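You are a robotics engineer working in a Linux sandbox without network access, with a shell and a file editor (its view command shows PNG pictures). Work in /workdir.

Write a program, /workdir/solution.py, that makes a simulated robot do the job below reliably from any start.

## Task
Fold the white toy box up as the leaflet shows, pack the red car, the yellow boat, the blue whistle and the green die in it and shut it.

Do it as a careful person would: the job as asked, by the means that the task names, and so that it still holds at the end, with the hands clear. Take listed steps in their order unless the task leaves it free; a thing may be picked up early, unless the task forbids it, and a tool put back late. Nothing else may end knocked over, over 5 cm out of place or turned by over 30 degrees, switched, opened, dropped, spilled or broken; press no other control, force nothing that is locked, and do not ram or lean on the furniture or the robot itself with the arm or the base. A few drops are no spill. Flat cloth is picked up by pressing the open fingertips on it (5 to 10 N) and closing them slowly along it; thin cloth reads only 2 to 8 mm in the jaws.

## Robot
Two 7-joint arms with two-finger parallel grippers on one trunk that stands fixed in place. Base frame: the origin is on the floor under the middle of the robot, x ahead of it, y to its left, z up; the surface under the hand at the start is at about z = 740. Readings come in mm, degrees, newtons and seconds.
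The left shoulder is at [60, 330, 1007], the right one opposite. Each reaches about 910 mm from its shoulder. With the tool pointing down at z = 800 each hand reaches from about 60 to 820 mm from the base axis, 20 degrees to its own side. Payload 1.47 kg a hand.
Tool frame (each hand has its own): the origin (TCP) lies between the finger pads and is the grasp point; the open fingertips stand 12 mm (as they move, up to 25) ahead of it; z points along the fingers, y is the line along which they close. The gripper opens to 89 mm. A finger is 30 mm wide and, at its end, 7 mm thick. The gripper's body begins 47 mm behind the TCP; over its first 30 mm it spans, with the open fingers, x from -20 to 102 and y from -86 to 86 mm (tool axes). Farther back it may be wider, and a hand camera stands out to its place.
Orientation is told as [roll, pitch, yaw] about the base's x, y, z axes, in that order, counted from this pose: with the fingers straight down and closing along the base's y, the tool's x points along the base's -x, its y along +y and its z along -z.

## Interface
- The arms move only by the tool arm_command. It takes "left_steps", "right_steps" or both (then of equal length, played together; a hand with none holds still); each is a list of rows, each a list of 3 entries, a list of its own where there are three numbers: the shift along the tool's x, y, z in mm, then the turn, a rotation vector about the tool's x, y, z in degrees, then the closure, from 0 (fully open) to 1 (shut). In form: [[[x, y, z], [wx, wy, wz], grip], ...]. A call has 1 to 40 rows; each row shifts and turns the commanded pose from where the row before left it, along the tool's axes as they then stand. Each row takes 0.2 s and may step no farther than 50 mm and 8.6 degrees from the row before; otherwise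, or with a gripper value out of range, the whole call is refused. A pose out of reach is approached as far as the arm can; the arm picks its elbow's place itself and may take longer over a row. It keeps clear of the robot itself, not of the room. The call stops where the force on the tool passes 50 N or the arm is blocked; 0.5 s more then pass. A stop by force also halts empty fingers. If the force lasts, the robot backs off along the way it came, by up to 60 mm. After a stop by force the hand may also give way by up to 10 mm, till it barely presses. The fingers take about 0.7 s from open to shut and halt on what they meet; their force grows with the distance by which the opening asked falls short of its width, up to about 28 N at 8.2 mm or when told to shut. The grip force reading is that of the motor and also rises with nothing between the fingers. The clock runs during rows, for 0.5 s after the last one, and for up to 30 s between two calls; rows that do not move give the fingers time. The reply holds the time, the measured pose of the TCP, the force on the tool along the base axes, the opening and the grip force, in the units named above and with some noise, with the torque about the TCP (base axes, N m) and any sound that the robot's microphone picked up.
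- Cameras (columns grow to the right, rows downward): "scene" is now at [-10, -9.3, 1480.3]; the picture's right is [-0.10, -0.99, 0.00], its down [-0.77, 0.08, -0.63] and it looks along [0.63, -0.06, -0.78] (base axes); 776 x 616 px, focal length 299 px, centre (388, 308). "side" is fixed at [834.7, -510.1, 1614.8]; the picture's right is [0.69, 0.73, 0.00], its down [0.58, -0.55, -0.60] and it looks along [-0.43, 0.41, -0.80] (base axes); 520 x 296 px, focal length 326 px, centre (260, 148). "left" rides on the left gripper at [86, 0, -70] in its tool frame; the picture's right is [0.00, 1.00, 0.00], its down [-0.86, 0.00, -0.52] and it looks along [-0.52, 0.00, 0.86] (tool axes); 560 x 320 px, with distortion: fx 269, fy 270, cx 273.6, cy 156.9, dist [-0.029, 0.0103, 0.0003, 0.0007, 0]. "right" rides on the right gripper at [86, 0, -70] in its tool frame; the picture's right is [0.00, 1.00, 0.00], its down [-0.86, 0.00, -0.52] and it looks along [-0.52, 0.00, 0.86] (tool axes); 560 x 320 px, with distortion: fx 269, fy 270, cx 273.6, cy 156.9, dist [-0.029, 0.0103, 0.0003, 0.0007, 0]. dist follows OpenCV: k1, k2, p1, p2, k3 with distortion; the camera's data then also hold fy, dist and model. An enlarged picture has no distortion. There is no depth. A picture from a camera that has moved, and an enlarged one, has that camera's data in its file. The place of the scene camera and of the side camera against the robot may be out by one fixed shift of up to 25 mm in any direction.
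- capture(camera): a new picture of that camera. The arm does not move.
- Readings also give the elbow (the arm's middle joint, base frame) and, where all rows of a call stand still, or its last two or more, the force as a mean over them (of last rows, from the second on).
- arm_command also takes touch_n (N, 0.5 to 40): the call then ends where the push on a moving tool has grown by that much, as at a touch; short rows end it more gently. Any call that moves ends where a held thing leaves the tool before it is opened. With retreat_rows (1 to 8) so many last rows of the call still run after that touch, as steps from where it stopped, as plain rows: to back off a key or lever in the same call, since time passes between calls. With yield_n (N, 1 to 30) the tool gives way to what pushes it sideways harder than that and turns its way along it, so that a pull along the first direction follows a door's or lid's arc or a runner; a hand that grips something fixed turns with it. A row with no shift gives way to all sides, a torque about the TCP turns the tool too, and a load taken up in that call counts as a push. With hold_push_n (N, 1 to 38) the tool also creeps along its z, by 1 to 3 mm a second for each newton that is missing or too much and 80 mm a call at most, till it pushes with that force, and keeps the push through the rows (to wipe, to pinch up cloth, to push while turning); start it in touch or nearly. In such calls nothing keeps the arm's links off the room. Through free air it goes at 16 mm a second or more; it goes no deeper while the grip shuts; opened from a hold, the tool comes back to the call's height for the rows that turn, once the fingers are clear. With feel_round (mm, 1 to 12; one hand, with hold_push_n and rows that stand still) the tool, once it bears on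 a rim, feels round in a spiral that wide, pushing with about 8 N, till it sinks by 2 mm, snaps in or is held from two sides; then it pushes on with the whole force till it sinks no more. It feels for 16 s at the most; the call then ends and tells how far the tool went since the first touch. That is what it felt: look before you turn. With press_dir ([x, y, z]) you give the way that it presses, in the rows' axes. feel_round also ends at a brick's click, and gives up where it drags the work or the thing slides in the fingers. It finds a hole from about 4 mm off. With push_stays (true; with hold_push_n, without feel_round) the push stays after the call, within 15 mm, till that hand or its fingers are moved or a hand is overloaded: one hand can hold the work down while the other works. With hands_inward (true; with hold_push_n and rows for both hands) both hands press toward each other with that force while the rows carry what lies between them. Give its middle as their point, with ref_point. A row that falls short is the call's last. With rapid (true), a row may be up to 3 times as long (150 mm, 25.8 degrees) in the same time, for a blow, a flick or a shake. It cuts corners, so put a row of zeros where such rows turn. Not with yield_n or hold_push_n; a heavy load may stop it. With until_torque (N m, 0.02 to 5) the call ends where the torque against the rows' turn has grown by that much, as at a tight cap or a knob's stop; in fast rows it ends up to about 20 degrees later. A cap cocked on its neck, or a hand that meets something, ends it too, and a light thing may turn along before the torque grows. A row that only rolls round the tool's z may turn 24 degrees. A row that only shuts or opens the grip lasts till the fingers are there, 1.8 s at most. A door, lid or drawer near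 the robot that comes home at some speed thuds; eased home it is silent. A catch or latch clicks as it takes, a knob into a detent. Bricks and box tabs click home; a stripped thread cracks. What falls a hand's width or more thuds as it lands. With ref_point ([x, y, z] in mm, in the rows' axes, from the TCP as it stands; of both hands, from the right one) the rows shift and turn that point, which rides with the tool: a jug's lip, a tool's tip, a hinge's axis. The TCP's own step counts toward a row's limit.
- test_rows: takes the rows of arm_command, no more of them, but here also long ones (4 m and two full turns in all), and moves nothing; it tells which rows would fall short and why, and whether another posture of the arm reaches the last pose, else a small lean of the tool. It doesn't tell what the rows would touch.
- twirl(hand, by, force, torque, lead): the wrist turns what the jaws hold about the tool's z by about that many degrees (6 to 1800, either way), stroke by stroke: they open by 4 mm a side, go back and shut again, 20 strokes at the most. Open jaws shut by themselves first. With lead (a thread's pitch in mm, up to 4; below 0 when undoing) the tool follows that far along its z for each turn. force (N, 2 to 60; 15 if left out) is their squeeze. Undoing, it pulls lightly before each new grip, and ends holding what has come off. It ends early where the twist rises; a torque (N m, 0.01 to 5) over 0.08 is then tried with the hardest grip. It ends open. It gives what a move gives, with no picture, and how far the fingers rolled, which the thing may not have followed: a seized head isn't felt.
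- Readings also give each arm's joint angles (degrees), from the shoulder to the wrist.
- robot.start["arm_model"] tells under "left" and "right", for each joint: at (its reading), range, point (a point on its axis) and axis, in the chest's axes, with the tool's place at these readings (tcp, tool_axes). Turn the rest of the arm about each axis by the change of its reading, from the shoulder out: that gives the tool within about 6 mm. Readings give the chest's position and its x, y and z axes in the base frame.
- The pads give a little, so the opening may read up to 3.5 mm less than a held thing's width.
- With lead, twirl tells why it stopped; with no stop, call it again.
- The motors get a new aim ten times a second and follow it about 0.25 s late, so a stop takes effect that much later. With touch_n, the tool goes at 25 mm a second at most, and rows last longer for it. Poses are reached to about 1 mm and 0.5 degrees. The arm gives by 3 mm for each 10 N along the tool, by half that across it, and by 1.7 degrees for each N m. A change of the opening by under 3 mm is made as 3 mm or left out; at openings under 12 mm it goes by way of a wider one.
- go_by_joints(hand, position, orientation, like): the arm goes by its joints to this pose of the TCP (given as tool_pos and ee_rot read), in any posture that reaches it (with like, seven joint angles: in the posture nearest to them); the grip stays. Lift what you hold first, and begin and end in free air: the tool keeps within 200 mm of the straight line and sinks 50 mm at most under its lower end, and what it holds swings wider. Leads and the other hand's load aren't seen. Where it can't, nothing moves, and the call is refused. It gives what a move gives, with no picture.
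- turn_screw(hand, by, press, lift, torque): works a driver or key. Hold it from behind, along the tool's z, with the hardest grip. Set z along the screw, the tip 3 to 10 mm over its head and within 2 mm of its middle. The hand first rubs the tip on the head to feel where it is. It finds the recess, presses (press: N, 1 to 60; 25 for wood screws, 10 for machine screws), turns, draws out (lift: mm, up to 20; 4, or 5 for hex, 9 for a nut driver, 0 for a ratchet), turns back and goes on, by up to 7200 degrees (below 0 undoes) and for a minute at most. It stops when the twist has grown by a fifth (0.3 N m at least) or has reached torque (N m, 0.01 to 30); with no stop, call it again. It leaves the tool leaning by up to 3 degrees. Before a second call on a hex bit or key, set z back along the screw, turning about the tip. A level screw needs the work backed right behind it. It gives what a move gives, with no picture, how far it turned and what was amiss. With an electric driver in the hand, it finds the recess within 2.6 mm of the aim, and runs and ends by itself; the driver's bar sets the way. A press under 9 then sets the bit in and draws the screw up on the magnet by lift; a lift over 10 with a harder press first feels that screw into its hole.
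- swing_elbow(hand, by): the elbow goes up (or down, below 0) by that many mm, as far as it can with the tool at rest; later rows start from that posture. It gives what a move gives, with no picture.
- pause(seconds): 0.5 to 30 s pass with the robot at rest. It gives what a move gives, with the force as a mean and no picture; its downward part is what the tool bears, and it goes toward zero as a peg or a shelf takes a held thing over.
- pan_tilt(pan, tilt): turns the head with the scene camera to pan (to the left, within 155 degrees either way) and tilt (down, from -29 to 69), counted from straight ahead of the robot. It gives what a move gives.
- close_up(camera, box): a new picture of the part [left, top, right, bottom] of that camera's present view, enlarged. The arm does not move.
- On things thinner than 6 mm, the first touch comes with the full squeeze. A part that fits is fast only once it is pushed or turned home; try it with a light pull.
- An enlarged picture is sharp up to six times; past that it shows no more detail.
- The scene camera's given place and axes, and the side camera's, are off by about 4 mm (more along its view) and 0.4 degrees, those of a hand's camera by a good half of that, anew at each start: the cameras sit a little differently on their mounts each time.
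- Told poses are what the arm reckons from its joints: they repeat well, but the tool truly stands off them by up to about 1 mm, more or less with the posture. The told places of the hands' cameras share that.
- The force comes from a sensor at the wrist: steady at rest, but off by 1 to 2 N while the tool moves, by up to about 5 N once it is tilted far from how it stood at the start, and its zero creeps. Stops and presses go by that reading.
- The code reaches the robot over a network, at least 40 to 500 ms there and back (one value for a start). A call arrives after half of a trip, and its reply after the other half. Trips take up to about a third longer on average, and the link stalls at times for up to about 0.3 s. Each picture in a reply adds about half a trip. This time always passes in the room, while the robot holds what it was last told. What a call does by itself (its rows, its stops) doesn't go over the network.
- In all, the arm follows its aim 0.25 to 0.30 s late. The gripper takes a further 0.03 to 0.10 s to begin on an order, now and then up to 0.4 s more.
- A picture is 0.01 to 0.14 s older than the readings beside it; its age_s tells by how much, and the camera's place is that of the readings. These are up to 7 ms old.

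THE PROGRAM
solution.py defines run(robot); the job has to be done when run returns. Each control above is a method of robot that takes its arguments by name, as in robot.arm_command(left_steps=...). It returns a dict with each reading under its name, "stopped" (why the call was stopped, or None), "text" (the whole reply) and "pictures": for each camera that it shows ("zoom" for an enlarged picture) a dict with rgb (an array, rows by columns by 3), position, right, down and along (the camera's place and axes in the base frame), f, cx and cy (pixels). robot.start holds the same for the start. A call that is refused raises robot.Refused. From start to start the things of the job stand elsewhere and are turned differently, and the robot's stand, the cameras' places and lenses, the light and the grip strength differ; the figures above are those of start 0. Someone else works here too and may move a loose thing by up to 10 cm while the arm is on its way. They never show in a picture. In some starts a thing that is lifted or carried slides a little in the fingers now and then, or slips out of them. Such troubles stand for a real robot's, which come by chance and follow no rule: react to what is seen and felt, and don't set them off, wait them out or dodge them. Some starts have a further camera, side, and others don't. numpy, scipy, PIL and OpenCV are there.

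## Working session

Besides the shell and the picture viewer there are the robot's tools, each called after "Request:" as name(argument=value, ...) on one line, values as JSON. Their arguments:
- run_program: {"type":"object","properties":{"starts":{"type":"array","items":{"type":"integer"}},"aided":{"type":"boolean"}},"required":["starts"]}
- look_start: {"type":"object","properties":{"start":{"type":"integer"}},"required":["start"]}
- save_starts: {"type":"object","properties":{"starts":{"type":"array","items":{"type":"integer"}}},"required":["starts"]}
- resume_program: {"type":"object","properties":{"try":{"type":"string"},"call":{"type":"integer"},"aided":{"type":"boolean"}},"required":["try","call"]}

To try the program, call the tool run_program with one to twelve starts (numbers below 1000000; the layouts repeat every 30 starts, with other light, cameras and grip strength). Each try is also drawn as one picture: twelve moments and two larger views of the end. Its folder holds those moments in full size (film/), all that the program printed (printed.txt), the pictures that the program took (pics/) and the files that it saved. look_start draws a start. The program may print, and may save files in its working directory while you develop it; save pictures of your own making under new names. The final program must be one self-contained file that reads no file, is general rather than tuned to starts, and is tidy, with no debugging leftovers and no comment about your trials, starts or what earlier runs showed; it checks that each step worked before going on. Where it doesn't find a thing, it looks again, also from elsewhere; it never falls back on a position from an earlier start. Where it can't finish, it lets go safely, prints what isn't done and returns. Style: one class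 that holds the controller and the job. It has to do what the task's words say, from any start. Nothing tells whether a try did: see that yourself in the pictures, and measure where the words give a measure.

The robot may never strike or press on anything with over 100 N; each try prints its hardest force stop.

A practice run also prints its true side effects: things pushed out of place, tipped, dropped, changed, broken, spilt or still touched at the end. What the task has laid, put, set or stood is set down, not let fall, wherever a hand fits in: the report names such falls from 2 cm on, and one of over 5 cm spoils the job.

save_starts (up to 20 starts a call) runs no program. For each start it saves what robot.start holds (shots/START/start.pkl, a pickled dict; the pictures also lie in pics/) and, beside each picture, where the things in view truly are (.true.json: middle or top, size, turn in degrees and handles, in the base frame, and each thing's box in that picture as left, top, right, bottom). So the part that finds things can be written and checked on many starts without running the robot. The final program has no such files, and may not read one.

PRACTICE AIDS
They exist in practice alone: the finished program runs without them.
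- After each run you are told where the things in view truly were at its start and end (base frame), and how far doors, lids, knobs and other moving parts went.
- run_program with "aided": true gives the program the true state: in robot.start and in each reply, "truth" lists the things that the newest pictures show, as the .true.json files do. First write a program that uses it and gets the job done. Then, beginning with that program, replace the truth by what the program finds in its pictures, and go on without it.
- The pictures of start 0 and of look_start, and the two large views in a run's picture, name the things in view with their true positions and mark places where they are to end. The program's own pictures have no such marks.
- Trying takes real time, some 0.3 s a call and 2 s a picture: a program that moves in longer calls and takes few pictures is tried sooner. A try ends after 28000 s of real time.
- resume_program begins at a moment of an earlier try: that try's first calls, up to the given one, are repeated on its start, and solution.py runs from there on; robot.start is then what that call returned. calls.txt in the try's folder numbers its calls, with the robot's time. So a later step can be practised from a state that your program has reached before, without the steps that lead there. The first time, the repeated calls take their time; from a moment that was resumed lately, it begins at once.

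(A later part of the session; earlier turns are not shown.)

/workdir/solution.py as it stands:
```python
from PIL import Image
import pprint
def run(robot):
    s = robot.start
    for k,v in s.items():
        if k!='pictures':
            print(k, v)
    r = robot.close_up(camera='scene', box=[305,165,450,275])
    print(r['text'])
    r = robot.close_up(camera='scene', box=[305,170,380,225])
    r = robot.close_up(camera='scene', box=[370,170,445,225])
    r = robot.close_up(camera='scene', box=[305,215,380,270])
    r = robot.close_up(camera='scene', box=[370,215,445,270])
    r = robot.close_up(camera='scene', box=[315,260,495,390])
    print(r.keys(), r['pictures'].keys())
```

View /workdir/dev/leaf.png

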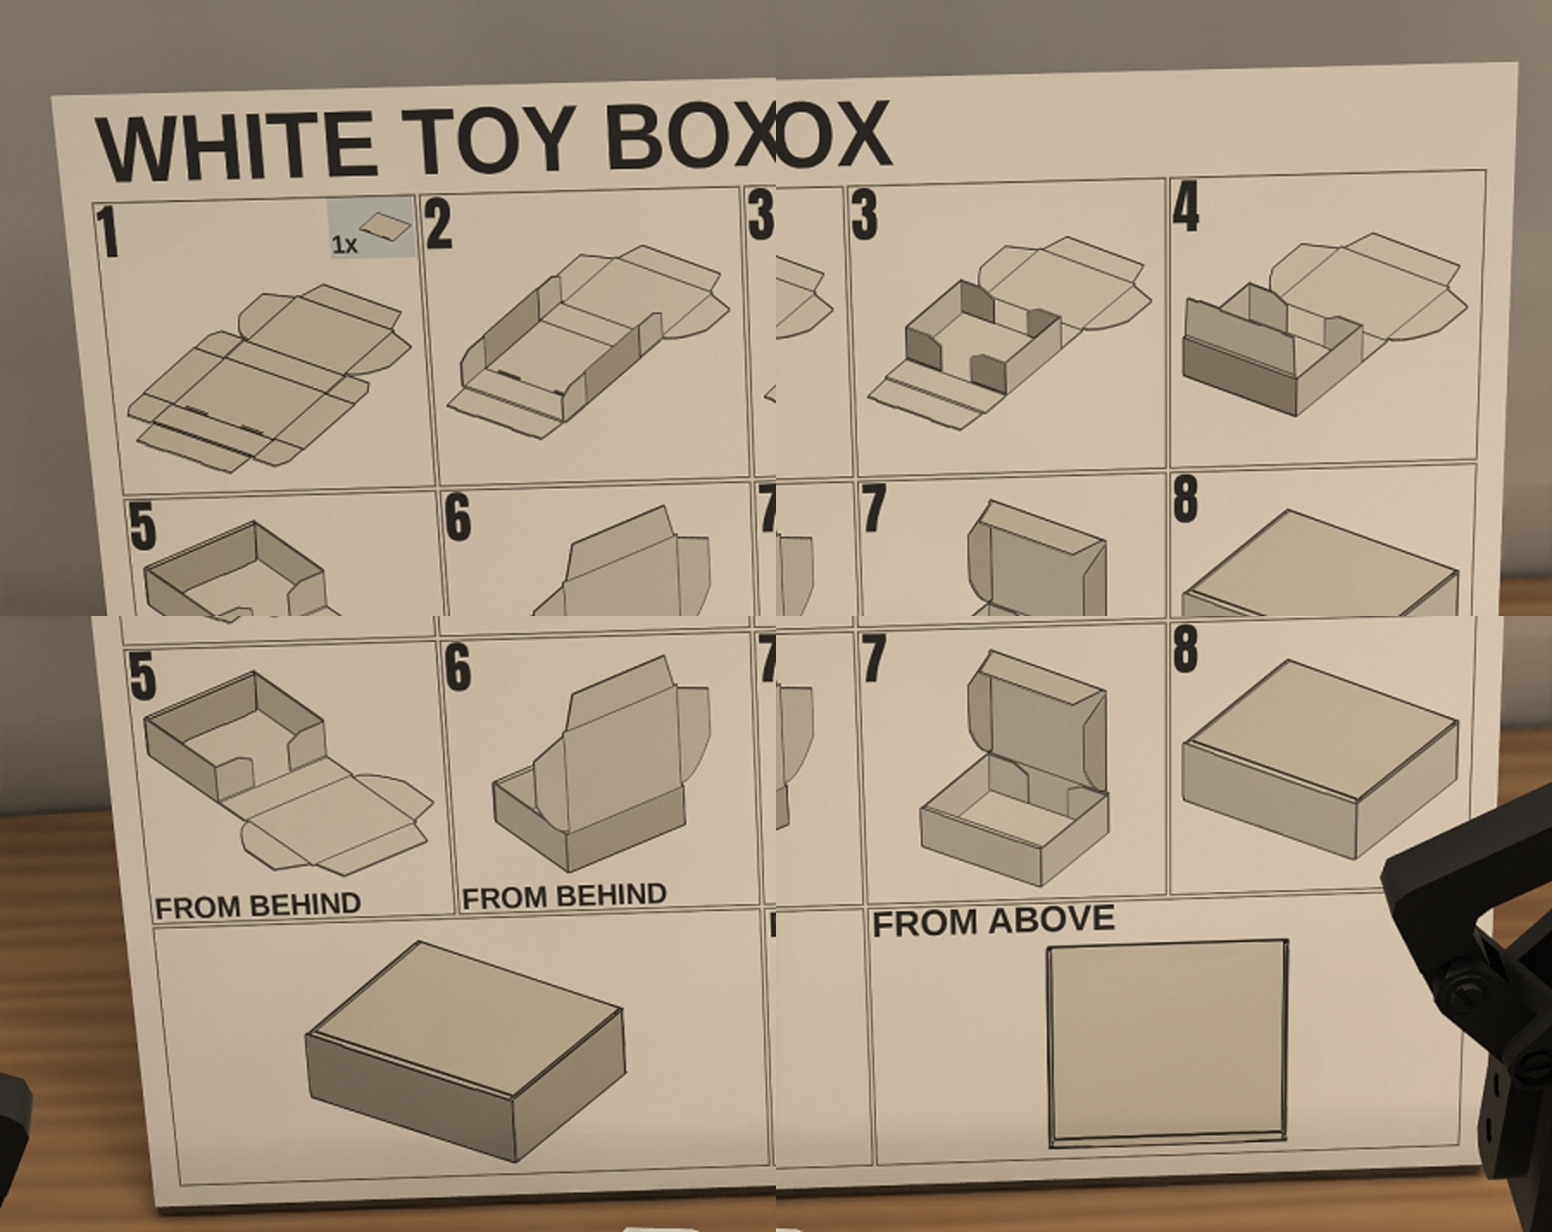

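View /workdir/dev/all.png

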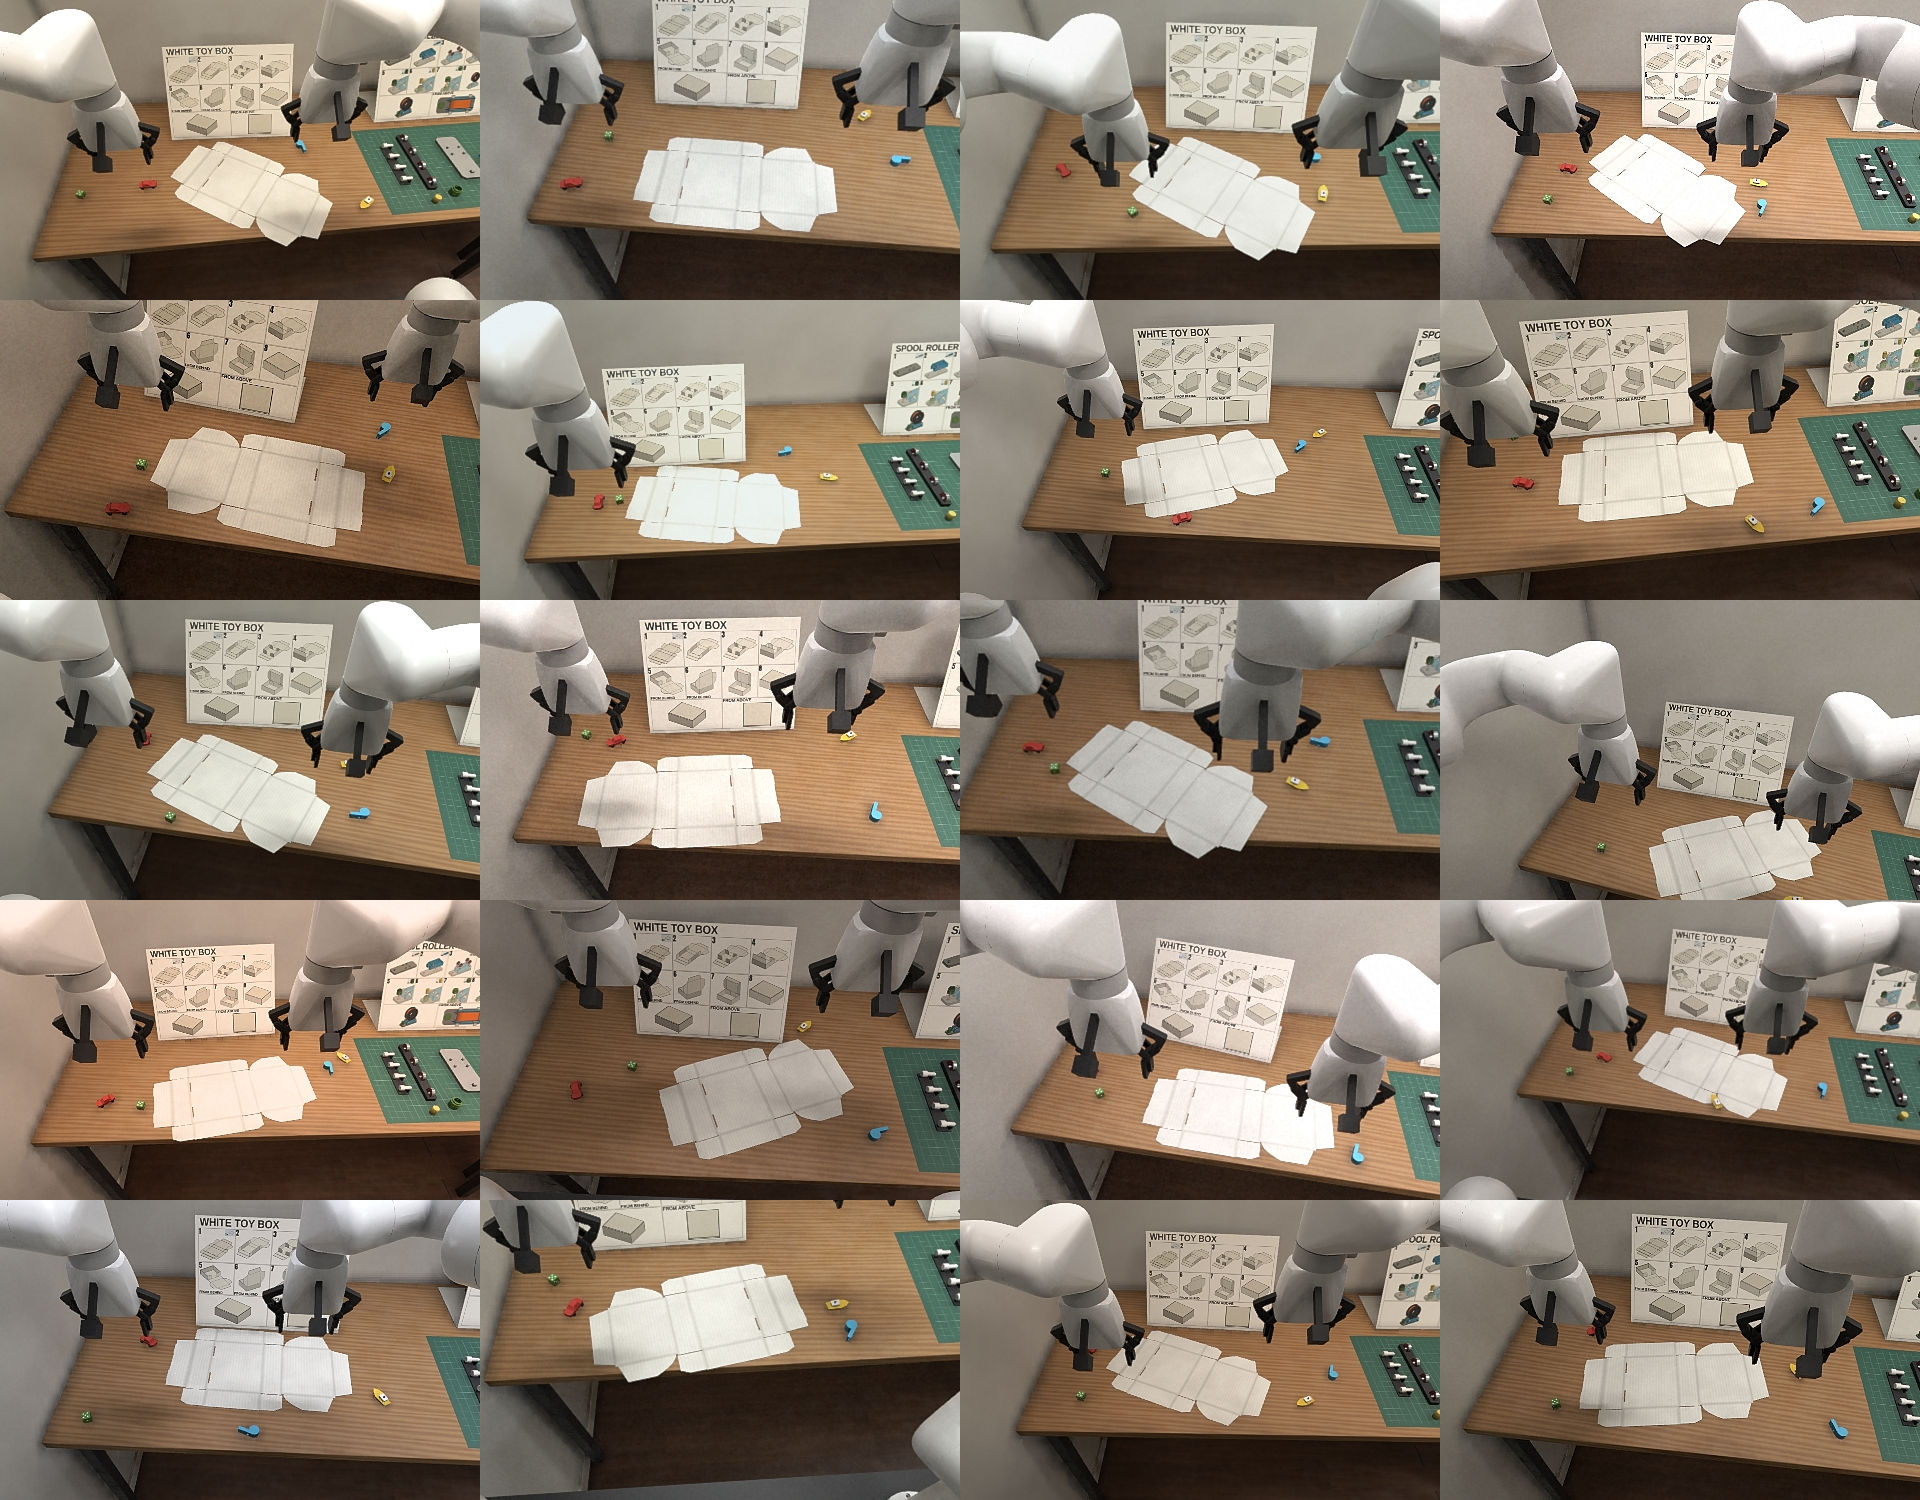

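```bash
cd /workdir; pip list 2>/dev/null | head -40; which gcc g++ cc; python3 - <<'EOF'
import json,glob,pickle, numpy as np, collections
acc=collections.defaultdict(lambda: collections.defaultdict(list))
so={}
for s in range(20):
    T={}
    for f in glob.glob(f'/workdir/shots/{s}/pics/*.true.json'):
        for t in json.load(open(f))['things']: T[t['name']]=t
    b=T['white toy box']; c=np.array(b['centre']); 
    # yaw from lid flap centre
    a=np.radians(b['yaw'])
    if 'white toy box lid flap' in T:
        d=np.array(T['white toy box lid flap']['centre'])-c
        a=np.arctan2(d[1],d[0])-np.pi/2
    R=np.array([[np.cos(a),-np.sin(a),0],[np.sin(a),np.cos(a),0],[0,0,1]])
    print(s, round(np.degrees(a),1), b['yaw'], end=' | ')
    for n,t in T.items():
        if n.startswith('white toy box '):
            for k in ('centre','pivot','top'):
                if k in t: acc[n][k].append(R.T@(np.array(t[k])-c))
            if 'axis' in t: acc[n]['axis'].append(R.T@np.array(t['axis']))
            if 'handles' in t: acc[n]['handle'].append(R.T@(np.array(t['handles'][0])-c))
            so[n]=t.get('shut_open')
print()
for n in sorted(acc):
    print(n, so[n], {k:(np.round(np.mean(v,0),1).tolist(),len(v)) for k,v in acc[n].items()})
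EOF
```

```text
0 -214.4 146.0 | 1 -181.4 179.0 | 2 -211.7 148.0 | 3 -217.0 143.0 | 4 -5.1 -5.0 | 5 172.0 172.0 | 6 -164.0 -164.0 | 7 -179.8 -180.0 | 8 -200.7 159.0 | 9 5.9 6.0 | 10 -209.4 151.0 | 11 -150.4 -150.0 | 12 -171.3 -171.0 | 13 -160.0 -160.0 | 14 -181.0 179.0 | 15 -198.5 161.0 | 16 -182.8 177.0 | 17 10.2 10.0 | 18 -202.0 158.0 | 19 -171.0 -171.0 | 
white toy box back wall [90.0, 0.0] {'centre': ([0.0, 98.1, 0.0], 15), 'pivot': ([0.1, 72.1, 0.0], 15), 'axis': ([1.0, 0.0, 0.0], 15)}
white toy box front wall [90.0, 0.0] {'centre': ([0.1, -98.3, 0.0], 16), 'pivot': ([0.1, -72.1, 0.0], 16), 'axis': ([-1.0, -0.0, 0.0], 16)}
white toy box inner wall [90.0, 0.0] {'centre': ([-0.0, -154.7, 0.0], 14), 'pivot': ([-0.0, -128.9, 0.0], 14), 'axis': ([-1.0, 0.0, 0.0], 14), 'handle': ([0.0, -172.2, 0.0], 14)}
white toy box inside None {'top': ([0.0, 1.1, 1.0], 20)}
white toy box left back ear [90.0, 0.0] {'centre': ([-111.8, 97.6, 0.0], 7), 'pivot': ([-112.5, 69.8, 0.0], 7), 'axis': ([1.0, 0.0, 0.0], 7), 'handle': ([-101.1, 118.8, 0.0], 7)}
white toy box left front ear [90.0, 0.0] {'centre': ([-111.7, -98.7, 0.0], 7), 'pivot': ([-112.4, -69.6, 0.0], 7), 'axis': ([-1.0, -0.0, 0.0], 7), 'handle': ([-101.2, -121.5, 0.0], 7)}
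white toy box left lid wing [90.0, 0.0] {'centre': ([-102.5, 196.3, 0.0], 9), 'pivot': ([-82.5, 193.4, 0.0], 9), 'axis': ([-0.0, 1.0, 0.0], 9), 'handle': ([-119.5, 209.0, 0.0], 9)}
white toy box left side [90.0, 0.0] {'centre': ([-111.7, -0.3, 0.0], 4), 'pivot': ([-85.8, -0.1, 0.0], 4), 'axis': ([0.0, 1.0, 0.0], 4)}
white toy box lid [90.0, 0.0] {'centre': ([-0.0, 192.7, 0.0], 17), 'pivot': ([-0.1, 124.1, 0.0], 17), 'axis': ([1.0, 0.0, 0.0], 17)}
white toy box lid flap [90.0, 0.0] {'centre': ([0.0, 283.2, 0.0], 17), 'pivot': ([-0.1, 261.1, 0.0], 17), 'axis': ([1.0, 0.0, 0.0], 17), 'handle': ([0.1, 298.1, 0.0], 17)}
white toy box right back ear [90.0, 0.0] {'centre': ([111.6, 97.5, 0.0], 16), 'pivot': ([112.4, 69.8, 0.0], 16), 'axis': ([1.0, 0.0, 0.0], 16), 'handle': ([107.5, 118.7, 0.0], 16)}
white toy box right front ear [90.0, 0.0] {'centre': ([111.8, -99.0, 0.0], 18), 'pivot': ([112.7, -69.6, 0.0], 18), 'axis': ([-1.0, 0.0, 0.0], 18), 'handle': ([107.5, -121.8, 0.0], 18)}
white toy box right lid wing [90.0, 0.0] {'centre': ([102.6, 196.4, 0.0], 17), 'pivot': ([82.5, 193.2, 0.0], 17), 'axis': ([0.0, -1.0, 0.0], 17), 'handle': ([119.4, 208.9, 0.0], 17)}
white toy box right side [90.0, 0.0] {'centre': ([112.2, -0.0, 0.0], 17), 'pivot': ([86.0, -0.0, 0.0], 17), 'axis': ([-0.0, -1.0, 0.0], 17)}
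white toy box wall top [90.0, 0.0] {'centre': ([-0.1, -126.5, 0.0], 15), 'pivot': ([-0.0, -124.1, 0.0], 15), 'axis': ([-1.0, 0.0, 0.0], 15)}which: no gcc in (/usr/local/sbin:/usr/local/bin:/usr/sbin:/usr/bin:/sbin:/bin)
which: no g++ in (/usr/local/sbin:/usr/local/bin:/usr/sbin:/usr/bin:/sbin:/bin)
which: no cc in (/usr/local/sbin:/usr/local/bin:/usr/sbin:/usr/bin:/sbin:/bin)
```

```bash
cd /workdir; cat > dev/rect.py <<'EOF'
import json, numpy as np, cv2, sys
def load(path):
    c=json.load(open(path+'.json')); c['rgb']=cv2.imread(path+'.png')[:,:,::-1].copy(); return c
def project(c,P):
    d=np.asarray(P,float)-np.array(c['position'])
    z=d@np.array(c['along']); x=d@np.array(c['right'])/z; y=d@np.array(c['down'])/z
    if c.get('dist') is not None:
        k1,k2,p1,p2,k3=c['dist']; r2=x*x+y*y; g=1+k1*r2+k2*r2*r2+k3*r2**3
        x,y=x*g+2*p1*x*y+p2*(r2+2*x*x), y*g+p1*(r2+2*y*y)+2*p2*x*y
    return np.stack([c['f']*x+c['cx'], c.get('fy',c['f'])*y+c['cy']],-1)
if __name__=='__main__':
    c=load('runs/002_start0/pics/006_zoom')
    a=np.radians(145.6); R=np.array([[np.cos(a),-np.sin(a),0],[np.sin(a),np.cos(a),0],[0,0,1]])
    s=3
    ys=np.arange(-200,330,1/s); xs=np.arange(-160,160,1/s)
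    Y,X=np.meshgrid(ys,xs)
    P=np.stack([X,Y,0*X],-1)@R.T+[565,-50,742]
    uv=project(c,P).astype(np.float32)
    im=cv2.remap(c['rgb'],uv[...,0]-.5,uv[...,1]-.5,cv2.INTER_CUBIC)
    for y in range(-200,330,20):
        cv2.line(im,((y+200)*s,0),((y+200)*s,15),(0,0,255),1); cv2.putText(im,str(y),((y+200)*s-12,28),0,.4,(0,0,255))
    for x in range(-160,160,20):
        cv2.line(im,(0,(x+160)*s),(15,(x+160)*s),(0,0,255),1); cv2.putText(im,str(x),(18,(x+160)*s+4),0,.4,(0,0,255))
    cv2.imwrite('dev/r.png',im[:,:,::-1])
EOF
python3 dev/rect.py; python3 -c "import scipy,cv2,numpy,PIL;print(scipy.__version__,cv2.__version__,numpy.__version__)"; python3 -c "import matplotlib"; python3 -c "import mujoco"; ls $(python3 -c "import site;print(site.getsitepackages()[0])")
```

```text
1.16.1 4.12.0 2.3.5
OpenGL
PIL
__pycache__
absl
absl_py-2.2.2.dist-info
etils
etils-1.12.0.dist-info
fsspec
fsspec-2024.12.0.dist-info
glfw
glfw-2.10.0.dist-info
importlib_resources
importlib_resources-6.4.4.dist-info
mujoco
mujoco-3.10.0.dist-info
mujoco.libs
numpy
numpy-2.3.5.dist-info
numpy.libs
pillow-12.3.0.dist-info
pillow.libs
pyopengl-3.1.10.dist-info
scipy
scipy-1.16.1.dist-info
scipy.libs
typing_extensions-4.15.0.dist-info
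typing_extensions.py
zipp
zipp-3.21.0.dist-infoTraceback (most recent call last):
  File "<string>", line 1, in <module>
    import matplotlib
ModuleNotFoundError: No module named 'matplotlib'
```

View /workdir/dev/r.png

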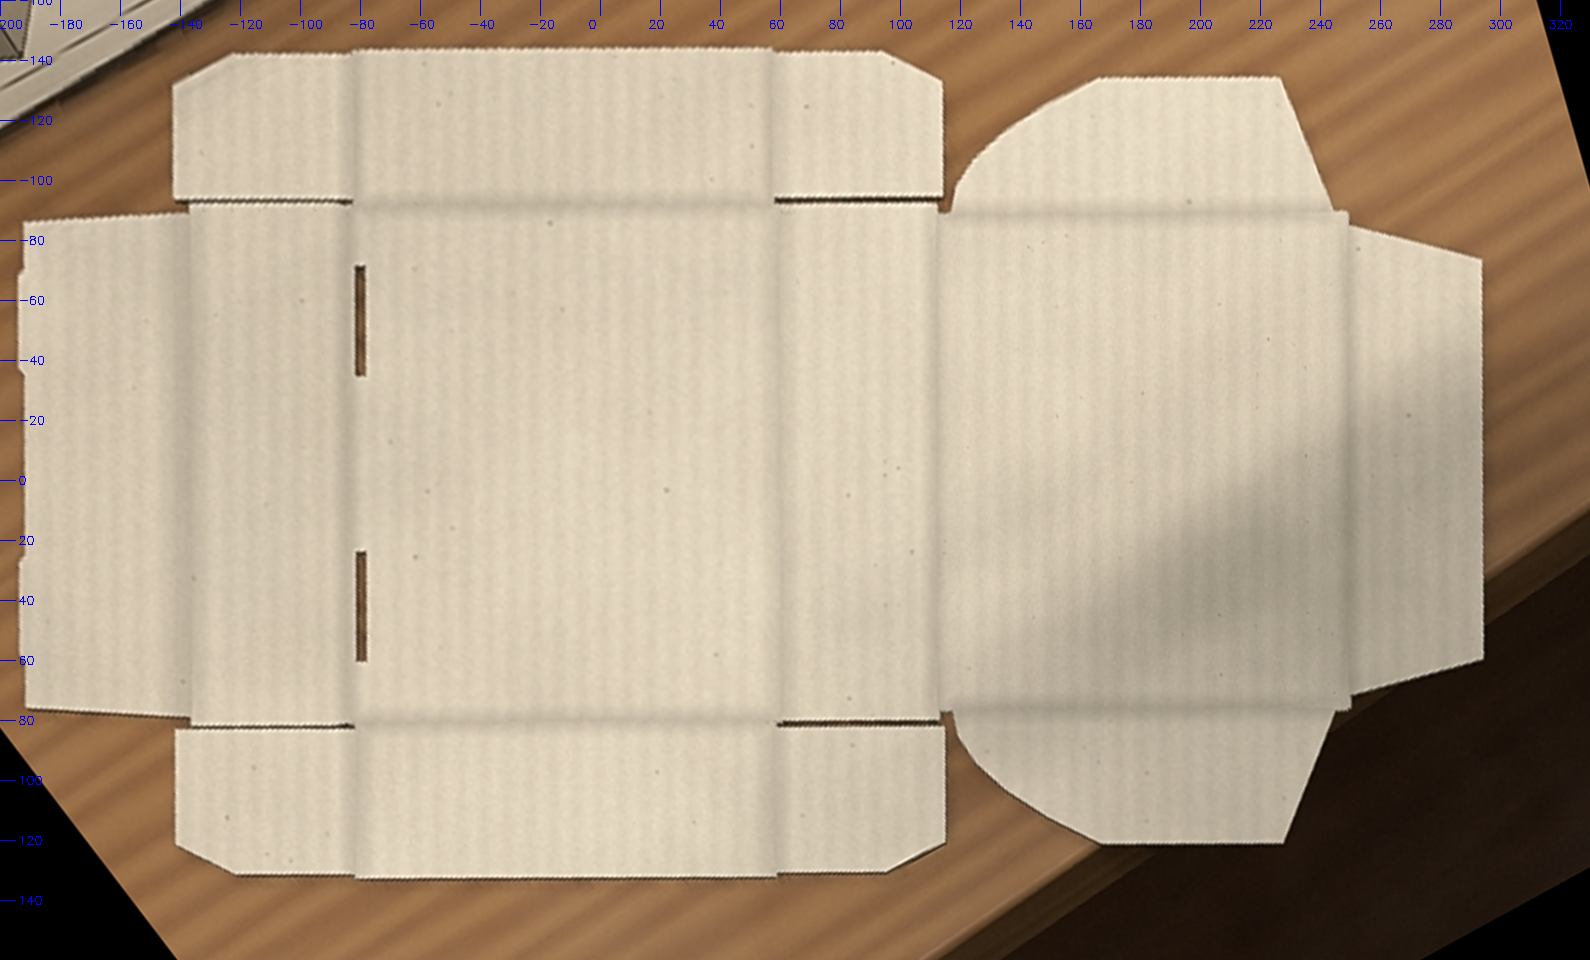

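```bash
cd /workdir; cat > dev/lib.py <<'EOF'
import numpy as np, cv2, time
from scipy.spatial.transform import Rotation as Rot
np.set_printoptions(precision=1, suppress=True, linewidth=200)
R0=np.diag([-1.,1.,-1.])
def unit(v):
    v=np.asarray(v,float); return v/np.linalg.norm(v)
def rot(axis,deg): return Rot.from_rotvec(unit(axis)*np.radians(deg)).as_matrix()
def frame(z,y):
    z=unit(z); y=np.asarray(y,float); y=unit(y-z*(y@z)); return np.stack([np.cross(y,z),y,z],1)
def framex(z,x):
    z=unit(z); x=np.asarray(x,float); x=unit(x-z*(x@z)); return np.stack([x,np.cross(z,x),z],1)
class Dev:
    def __init__(s,robot):
        s.r=robot; s.last=dict(robot.start); s.T={}; s.take(robot.start)
        s.cmd={h:s.pose(h) for h in ('left','right')}
        s.grip={h:float(np.clip(1-s.last[h+'_gripper_width']/89,0,1)) for h in ('left','right')}
        for h in s.grip:
            if s.grip[h]>.95: s.grip[h]=1.
            if s.grip[h]<.02: s.grip[h]=0.
    def take(s,r):
        s.last.update(r)
        for t in r.get('truth',[]) or []: s.T[t['name'].replace('white toy box ','')]=t
        return r
    def pose(s,h):
        return np.array(s.last[h+'_tool_pos'],float), Rot.from_euler('xyz',s.last[h+'_ee_rot'],degrees=True).as_matrix()@R0
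    def rows(s,h,way,step=40,turn=8):
        p,R=s.cmd[h]; out=[]; g=s.grip[h]
        for w in way:
            q=p if w[0] is None else np.asarray(w[0],float); Q=R if len(w)<2 or w[1] is None else w[1]
            g1=w[2] if len(w)>2 and w[2] is not None else g
            rv=Rot.from_matrix(R.T@Q).as_rotvec()
            n=max(1,int(np.ceil(max(np.linalg.norm(q-p)/step,np.degrees(np.linalg.norm(rv))/turn)-1e-6)))
            if len(w)>3: n=max(n,w[3])
            d=(q-p)/n; dR=Rot.from_rotvec(rv/n).as_matrix()
            for i in range(n):
                out.append([(R.T@d).tolist(),np.degrees(rv/n).tolist(),float(g+(g1-g)*(i+1)/n) if len(w)>3 else float(g1)]); R=R@dR
            p=q; g=g1
        return out,(p,R),g
    def move(s,left=None,right=None,step=40,turn=8,quiet=False,**kw):
        a={}; end={}
        for h,w in (('left',left),('right',right)):
            if w is not None:
                a[h],end[h],s.grip[h]=s.rows(h,w,step,turn)
        n=max(len(v) for v in a.values())
        for h in a: a[h]+=[[[0,0,0],[0,0,0],s.grip[h]]]*(n-len(a[h]))
        for i in range(0,n,40):
            r=s.take(s.r.arm_command(**{h+'_steps':a[h][i:i+40] for h in a},**kw))
            if r['stopped']: break
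        for h in a:
            s.cmd[h]=s.pose(h) if (r['stopped'] or 'hold_push_n' in kw or 'yield_n' in kw) else end[h]
        if not quiet:
            extra=[k for k in r if k not in ('stopped','text','truth','pictures','clock','chest position','chest axes','head pan, tilt') and not k.startswith(('left_','right_'))]
            print('t=%.1f'%r['clock'],' '.join('%s p%s err%s F%s w%.1f'%(h[0],s.pose(h)[0],s.pose(h)[0]-end[h][0],np.array(r[h+'_force']),r[h+'_gripper_width']) for h in a),r['stopped'] or '',[(k,r[k]) for k in extra] or '')
        return r
    def go(s,h,*way,**kw): return s.move(**{h:list(way)},**kw)
    def joints(s,h,p,R,**kw):
        e=Rot.from_matrix(R@R0.T).as_euler('xyz',degrees=True)
        r=s.take(s.r.go_by_joints(hand=h,position=list(map(float,p)),orientation=e.tolist(),**kw)); s.cmd[h]=s.pose(h)
        print('joints',h,s.pose(h)[0],np.array(r[h+'_joint angles']),r['stopped'] or '')
        return r
    def cap(s,cam='scene'): return s.take(s.r.capture(camera=cam))
    def zoom(s,P,size=300,cam='scene'):
        c=s.r.start['pictures'].get(cam) if cam in s.r.start.get('pictures',{}) else None
        if c is None or cam in('left','right'): c=s.cap(cam)['pictures'][cam]
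        d=np.asarray(P,float)-c['position']; z=d@np.array(c['along'])
        u=c['cx']+c['f']*(d@np.array(c['right']))/z; v=c['cy']+c['f']*(d@np.array(c['down']))/z
        H,W=c['rgb'].shape[:2]; w=c['f']*size/z/2; hh=w*H/W
        u=np.clip(u,w,W-w); v=np.clip(v,hh,H-hh)
        return s.take(s.r.close_up(camera=cam,box=[int(u-w),int(v-hh),int(u+w),int(v+hh)]))
    def angles(s):
        print('   ',{k:t['now'] for k,t in s.T.items() if 'now' in t and abs(t['now'])>.5}, s.T['white toy box']['centre'],s.T['white toy box']['yaw'],s.T['white toy box']['tilt'])
    def box(s):
        b=s.T['white toy box']; s.B=rot([0,0,1],b['yaw']); s.c=np.array(b['centre'],float); s.c[2]=740
    def P(s,x,y,z): return s.c+s.B@np.array([x,y,z],float)
    def V(s,x,y,z): return s.B@np.array([x,y,z],float)
EOF
cat > mk.sh <<'EOF'
#!/bin/bash
cat /workdir/dev/lib.py - > /workdir/solution.py
EOF
chmod +x mk.sh; ./mk.sh <<'EOF'
def run(robot):
    d=Dev(robot)
    t=time.time()
    r=d.go('right',((400,-100,1100),))
    print(r['text']); print(list(r), list(r['pictures']), time.time()-t)
    c=robot.start['pictures']['scene']
    P=np.array([380,-10,1130.]); v=unit(P-c['position'])
    # tool x towards the camera, fingers to the left
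    R=framex([0,1,0],-v)
    d.go('left',((400,400,1020),))
    d.go('right',(P,R))
    for g in (0,.5,1):
        d.go('right',(P,R,g),(P,R,g,4))
        d.zoom(P-R[:,2]*70,330)
    R2=R@rot([0,0,1],90)
    d.go('right',(P,R2))
    d.zoom(P-R[:,2]*70,330)
    d.zoom(P,120)
    d.go('right',(P,R))
    d.zoom(P,120)
    print(P,R,R2)
EOF
```

```text
(no output)
```

Request:
run_program(starts=[1], aided=true)

```text
start 1: the program ran to its end; ended at 24 s after 14 calls; force stops 0; side effects: none; picture: runs/003_start1/film.png
truly, at the start (base frame, mm): white toy box middle [557.0, 73.0, 741.0], turned 179.0 degrees; red car middle [514.0, 417.0, 749.0], turned -73.0 degrees; white toy box inside top [557.0, 72.0, 742.0], turned 179.0 degrees; yellow boat middle [820.0, -345.0, 750.0], turned -41.0 degrees; blue whistle middle [647.0, -408.0, 748.0], turned -94.0 degrees; green die middle [678.0, 366.0, 750.0], turned 95.0 degrees; white toy box inner wall middle [561.0, 227.0, 741.0], turned to -0.0 degrees (shut 90.0, open 0.0); white toy box right front ear middle [448.0, 174.0, 741.0], turned to -0.0 degrees (shut 90.0, open 0.0); white toy box wall top middle [560.0, 199.0, 741.0], turned to -0.0 degrees (shut 90.0, open 0.0); white toy box front wall middle [559.0, 171.0, 741.0], turned to -0.0 degrees (shut 90.0, open 0.0); white toy box right lid wing middle [450.0, -121.0, 741.0], turned to 0.0 degrees (shut 90.0, open 0.0); white toy box lid flap middle [550.0, -210.0, 741.0], turned to 0.0 degrees (shut 90.0, open 0.0); white toy box right side middle [445.0, 75.0, 741.0], turned to -0.0 degrees (shut 90.0, open 0.0); white toy box left front ear middle [671.0, 169.0, 741.0], turned to -0.0 degrees (shut 90.0, open 0.0); white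 toy box lid middle [552.0, -120.0, 741.0], turned to 0.0 degrees (shut 90.0, open 0.0); white toy box right back ear middle [443.0, -22.0, 741.0], turned to 0.0 degrees (shut 90.0, open 0.0)
truly, at the end (base frame, mm): white toy box middle [557.0, 73.0, 741.0], turned 179.0 degrees; red car middle [514.0, 417.0, 749.0], turned -73.0 degrees; white toy box inside top [557.0, 72.0, 742.0], turned 179.0 degrees; yellow boat middle [820.0, -345.0, 750.0], turned -41.0 degrees; blue whistle middle [647.0, -408.0, 748.0], turned -94.0 degrees; green die middle [678.0, 366.0, 750.0], turned 95.0 degrees; white toy box right front ear middle [448.0, 174.0, 741.0], turned to -0.0 degrees (shut 90.0, open 0.0); white toy box inner wall middle [561.0, 227.0, 741.0], turned to -0.0 degrees (shut 90.0, open 0.0); white toy box wall top middle [560.0, 199.0, 741.0], turned to -0.0 degrees (shut 90.0, open 0.0); white toy box front wall middle [559.0, 171.0, 741.0], turned to -0.0 degrees (shut 90.0, open 0.0); white toy box right side middle [445.0, 75.0, 741.0], turned to -0.0 degrees (shut 90.0, open 0.0); white toy box right back ear middle [443.0, -22.0, 741.0], turned to 0.0 degrees (shut 90.0, open 0.0); white toy box left front ear middle [671.0, 169.0, 741.0], turned to -0.0 degrees (shut 90.0, open 0.0); white toy box right lid wing middle [450.0, -121.0, 741.0], turned to 0.0 degrees (shut 90.0, open 0.0); white toy box back wall middle [555.0, -25.0, 741.0], turned to -0.0 degrees (shut 90.0, open 0.0); white toy box lid middle [552.0, -120.0, 741.0], turned to 0.0 degrees (shut 90.0, open 0.0)
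truly, parts that move: white toy box inner wall turns from 90 (shut) to 0 (open) degrees: -0 at the start, -0 to -0 on the way, -0 at the end; white toy box right front ear turns from 90 (shut) to 0 (open) degrees: -0 at the start, -0 to -0 on the way, -0 at the end; white toy box wall top turns from 90 (shut) to 0 (open) degrees: -0 at the start, -0 to -0 on the way, -0 at the end; white toy box front wall turns from 90 (shut) to 0 (open) degrees: -0 at the start, -0 to -0 on the way, -0 at the end; white toy box right lid wing turns from 90 (shut) to 0 (open) degrees: 0 at the start, 0 to 0 on the way, 0 at the end; white toy box lid flap turns from 90 (shut) to 0 (open) degrees: 0 at the start, 0 to 0 on the way, 0 at the end; white toy box right side turns from 90 (shut) to 0 (open) degrees: -0 at the start, -0 to -0 on the way, -0 at the end; white toy box left front ear turns from 90 (shut) to 0 (open) degrees: -0 at the start, -0 to -0 on the way, -0 at the end
[0.1, -0.0, 1007.1]
chest axes: [[1.0, 0.0, -0.0001], [0.0, 1.0, 0.0001], [0.0001, -0.0001, 1.0]]
head pan, tilt: [4.7, 51.2]
['stopped', 'text', 'clock', 'left_tool_pos', 'left_ee_rot', 'left_force', 'left_ft_torque', 'left_gripper_width', 'left_gripper_force', 'left_joint angles', 'left_elbow', 'right_tool_pos', 'right_ee_rot', 'right_force', 'right_ft_torque', 'right_gripper_width', 'right_gripper_force', 'right_joint angles', 'right_elbow', "right joints allow a turn about the tool's z of", 'chest position', 'chest axes', 'head pan, tilt', 'truth', 'pictures'] [] 1.9833948612213135
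t=3.2 l p[ 437.5  342.1 1017.6] err[ 37.5 -57.9  -2.4] F[-0.1  0.2 -0.1] w88.7 stopped in row 4 (left hand): the arm was blocked; the commanded pose is now the measured one [("left joints allow a turn about the tool's z of", [0.0, -360.0]), ('the left forearm leant on something, up to 30 N', ''), ('stops so far', 1), ('stopped in row 4 (left hand)', 'the arm was blocked; the commanded pose is now the measured one')]
t=6.8 r p[ 380.1  -10.7 1129.7] err[ 0.1 -0.7 -0.3] F[ 2.7 -1.1  0.1] w88.7  [("right joints allow a turn about the tool's z of", [350.0, -110.0]), ('the left forearm leant on something, up to 25 N', ''), ('stops so far', 1)]
t=8.7 r p[ 379.8  -10.7 1129.6] err[-0.2 -0.7 -0.4] F[ 2.5 -1.2  0. ] w88.7  [("right joints allow a turn about the tool's z of", [350.0, -110.0]), ('the left forearm leant on something, up to 19 N', ''), ('stops so far', 1)]
t=11.6 r p[ 379.7  -10.5 1129.6] err[-0.3 -0.5 -0.4] F[ 2.4 -1.6 -0.4] w44.9  [("right joints allow a turn about the tool's z of", [350.0, -110.0]), ('the left forearm leant on something, up to 18 N', ''), ('stops so far', 1)]
t=14.5 r p[ 379.8  -10.6 1129.6] err[-0.2 -0.6 -0.4] F[ 2.7 -1.3  0.3] w0.0  [("right joints allow a turn about the tool's z of", [350.0, -110.0]), ('the left forearm leant on something, up to 18 N', ''), ('stops so far', 1)]
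t=18.4 r p[ 379.8  -10.2 1129.7] err[-0.2 -0.2 -0.3] F[ 2.6 -1.3  0.2] w0.0  [("right joints allow a turn about the tool's z of", [260.0, -200.0]), ('the left forearm leant on something, up to 18 N', ''), ('stops so far', 1)]
t=22.8 r p[ 379.8  -10.8 1129.5] err[-0.2 -0.8 -0.5] F[ 2.4 -1.7  0.1] w0.0  [("right joints allow a turn about the tool's z of", [350.0, -110.0]), ('the left forearm leant on something, up to 19 N', ''), ('stops so far', 1)]
[ 380.  -10. 1130.] [[-0.7  0.7  0. ]
 [ 0.  -0.   1. ]
 [ 0.7  0.7  0. ]] [[ 0.7  0.7  0. ]
 [ 0.   0.   1. ]
 [ 0.7 -0.7  0. ]]
```

```bash
cd /workdir; cat > dev/mont.py <<'EOF'
import sys,glob
from PIL import Image, ImageDraw
# usage: mont.py rundir [cols] [width] [first] [last]
d=glob.glob(f'/workdir/runs/{int(sys.argv[1]):03d}_*')[0]
cols=int(sys.argv[2]) if len(sys.argv)>2 else 3
w=int(sys.argv[3]) if len(sys.argv)>3 else 520
fs=[f for f in sorted(glob.glob(d+'/pics/*.png')) if not f.split('/')[-1].startswith('000')]
if len(sys.argv)>4: fs=fs[int(sys.argv[4]):int(sys.argv[5]) if len(sys.argv)>5 else None]
ims=[Image.open(f).convert('RGB') for f in fs]
ims=[i.resize((w,int(i.height*w/i.width)),Image.LANCZOS) for i in ims]
rows=[ims[i:i+cols] for i in range(0,len(ims),cols)]
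o=Image.new('RGB',(cols*w,sum(max(i.height for i in r) for r in rows)))
y=0;k=0
for r in rows:
    for j,i in enumerate(r):
        o.paste(i,(j*w,y)); ImageDraw.Draw(o).text((j*w+3,y+3),fs[k].split('/')[-1][:-4],fill=(255,0,0)); k+=1
    y+=max(i.height for i in r)
o.save('/workdir/dev/m.png'); print(len(fs),o.size)
EOF
python3 dev/mont.py 3 3 640; head -30 runs/003_start1/printed.txt; cat runs/003_start1/pics/*zoom.json
```

```text
6 (1920, 1016)
t=1.7 r p[ 400.3 -100.1 1100. ] err[ 0.3 -0.1  0. ] F[ 0.9 -0.9 -0.1] w88.7  [("right joints allow a turn about the tool's z of", [320.0, -90.0])]
clock: 1.7
left_tool_pos: [474.2, 288.8, 1017.4]
left_ee_rot: [0.1, 0.1, -0.1]
left_force: [-0.1, 0.0, 0.1]
left_ft_torque: [-0.01, -0.01, 0.0]
left_gripper_width: 88.7
left_gripper_force: 0.1
left_joint angles: [25.7, -12.5, -18.2, 121.1, -4.2, 70.9, -170.8]
left_elbow: [54.1, 351.0, 1304.0]
right_tool_pos: [400.3, -100.1, 1100.0]
right_ee_rot: [-0.2, 0.0, -0.2]
right_force: [0.9, -0.9, -0.1]
right_ft_torque: [0.11, 0.12, 0.0]
right_gripper_width: 88.7
right_gripper_force: 0.1
right_joint angles: [109.2, -29.8, -56.7, 107.3, -24.6, 90.3, -123.6]
right_elbow: [141.0, -429.2, 1276.0]
right joints allow a turn about the tool's z of: [320.0, -90.0]
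chest position: [0.1, -0.0, 1007.1]
chest axes: [[1.0, 0.0, -0.0001], [0.0, 1.0, 0.0001], [0.0001, -0.0001, 1.0]]
head pan, tilt: [4.7, 51.2]
['stopped', 'text', 'clock', 'left_tool_pos', 'left_ee_rot', 'left_force', 'left_ft_torque', 'left_gripper_width', 'left_gripper_force', 'left_joint angles', 'left_elbow', 'right_tool_pos', 'right_ee_rot', 'right_force', 'right_ft_torque', 'right_gripper_width', 'right_gripper_force', 'right_joint angles', 'right_elbow', "right joints allow a turn about the tool's z of", 'chest position', 'chest axes', 'head pan, tilt', 'truth', 'pictures'] [] 1.9833948612213135
t=3.2 l p[ 437.5  342.1 1017.6] err[ 37.5 -57.9  -2.4] F[-0.1  0.2 -0.1] w88.7 stopped in row 4 (left hand): the arm was blocked; the commanded pose is now the measured one [("left joints allow a turn about the tool's z of", [0.0, -360.0]), ('the left forearm leant on something, up to 30 N', ''), ('stops so far', 1), ('stopped in row 4 (left hand)', 'the arm was blocked; the commanded pose is now the measured one')]
t=6.8 r p[ 380.1  -10.7 1129.7] err[ 0.1 -0.7 -0.3] F[ 2.7 -1.1  0.1] w88.7  [("right joints allow a turn about the tool's z of", [350.0, -110.0]), ('the left forearm leant on something, up to 25 N', ''), ('stops so far', 1)]
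t=8.7 r p[ 379.8  -10.7 1129.6] err[-0.2 -0.7 -0.4] F[ 2.5 -1.2  0. ] w88.7  [("right joints allow a turn about the tool's z of", [350.0, -110.0]), ('the left forearm leant on something, up to 19 N', ''), ('stops so far', 1)]
t=11.6 r p[ 379.7  -10.5 1129.6] err[-0.3 -0.5 -0.4] F[ 2.4 -1.6 -0.4] w44.9  [("right joints allow a turn about the tool's z of", [350.0, -110.0]), ('the left forearm leant on something, up to 18 N', ''), ('stops so far', 1)]
t=14.5 r p[ 379.8  -10.6 1129.6] err[-0.2 -0.6 -0.4] F[ 2.7 -1.3  0.3] w0.0  [("right joints allow a turn about the tool's z of", [350.0, -110.0]), ('the left forearm leant on something, up to 18 N', ''), ('stops so far', 1)]
t=18.4 r p[ 379.8  -10.2 1129.7] err[-0.2 -0.2 -0.3] F[ 2.6 -1.3  0.2] w0.0  [("right joints allow a turn about the tool's z of", [260.0, -200.0]), ('the left forearm leant on something, up to 18 N', ''), ('stops so far', 1)]
t=22.8 r p[ 379.8  -10.8 1129.5] err[-0.2 -0.8 -0.5] F[ 2.4 -1.7  0.1] w0.0  [("right joints allow a turn about the tool's z of", [350.0, -110.0]), ('the left forearm leant on something, up to 19 N', ''), ('stops so far', 1)]
{"position": [-10.0, 6.8, 1480.1], "right": [0.0826, -0.9966, -0.0006], "down": [-0.7766, -0.064, -0.6267], "along": [0.6246, 0.0522, -0.7792], "f": 1202.9, "cx": 109.0, "cy": 492.4, "age_s": 0.048}{"position": [-10.0, 6.8, 1480.1], "right": [0.0826, -0.9966, -0.0006], "down": [-0.7766, -0.064, -0.6267], "along": [0.6246, 0.0522, -0.7792], "f": 1202.9, "cx": 109.0, "cy": 492.4, "age_s": 0.031}{"position": [-10.0, 6.8, 1480.1], "right": [0.0826, -0.9966, -0.0006], "down": [-0.7766, -0.064, -0.6267], "along": [0.6246, 0.0522, -0.7792], "f": 1202.9, "cx": 109.0, "cy": 492.4, "age_s": 0.045}{"position": [-10.0, 6.8, 1480.1], "right": [0.0825, -0.9966, -0.0006], "down":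 [-0.7766, -0.064, -0.6267], "along": [0.6246, 0.0522, -0.7792], "f": 1202.9, "cx": 109.0, "cy": 492.4, "age_s": 0.034}{"position": [-10.0, 6.8, 1480.1], "right": [0.0826, -0.9966, -0.0006], "down": [-0.7766, -0.064, -0.6267], "along": [0.6246, 0.0522, -0.7792], "f": 3346.1, "cx": 71.4, "cy": 847.6, "age_s": 0.043}{"position": [-10.0, 6.8, 1480.1], "right": [0.0825, -0.9966, -0.0006], "down": [-0.7766, -0.064, -0.6267], "along": [0.6246, 0.0522, -0.7792], "f": 3346.1, "cx": 71.4, "cy": 847.6, "age_s": 0.021}
```

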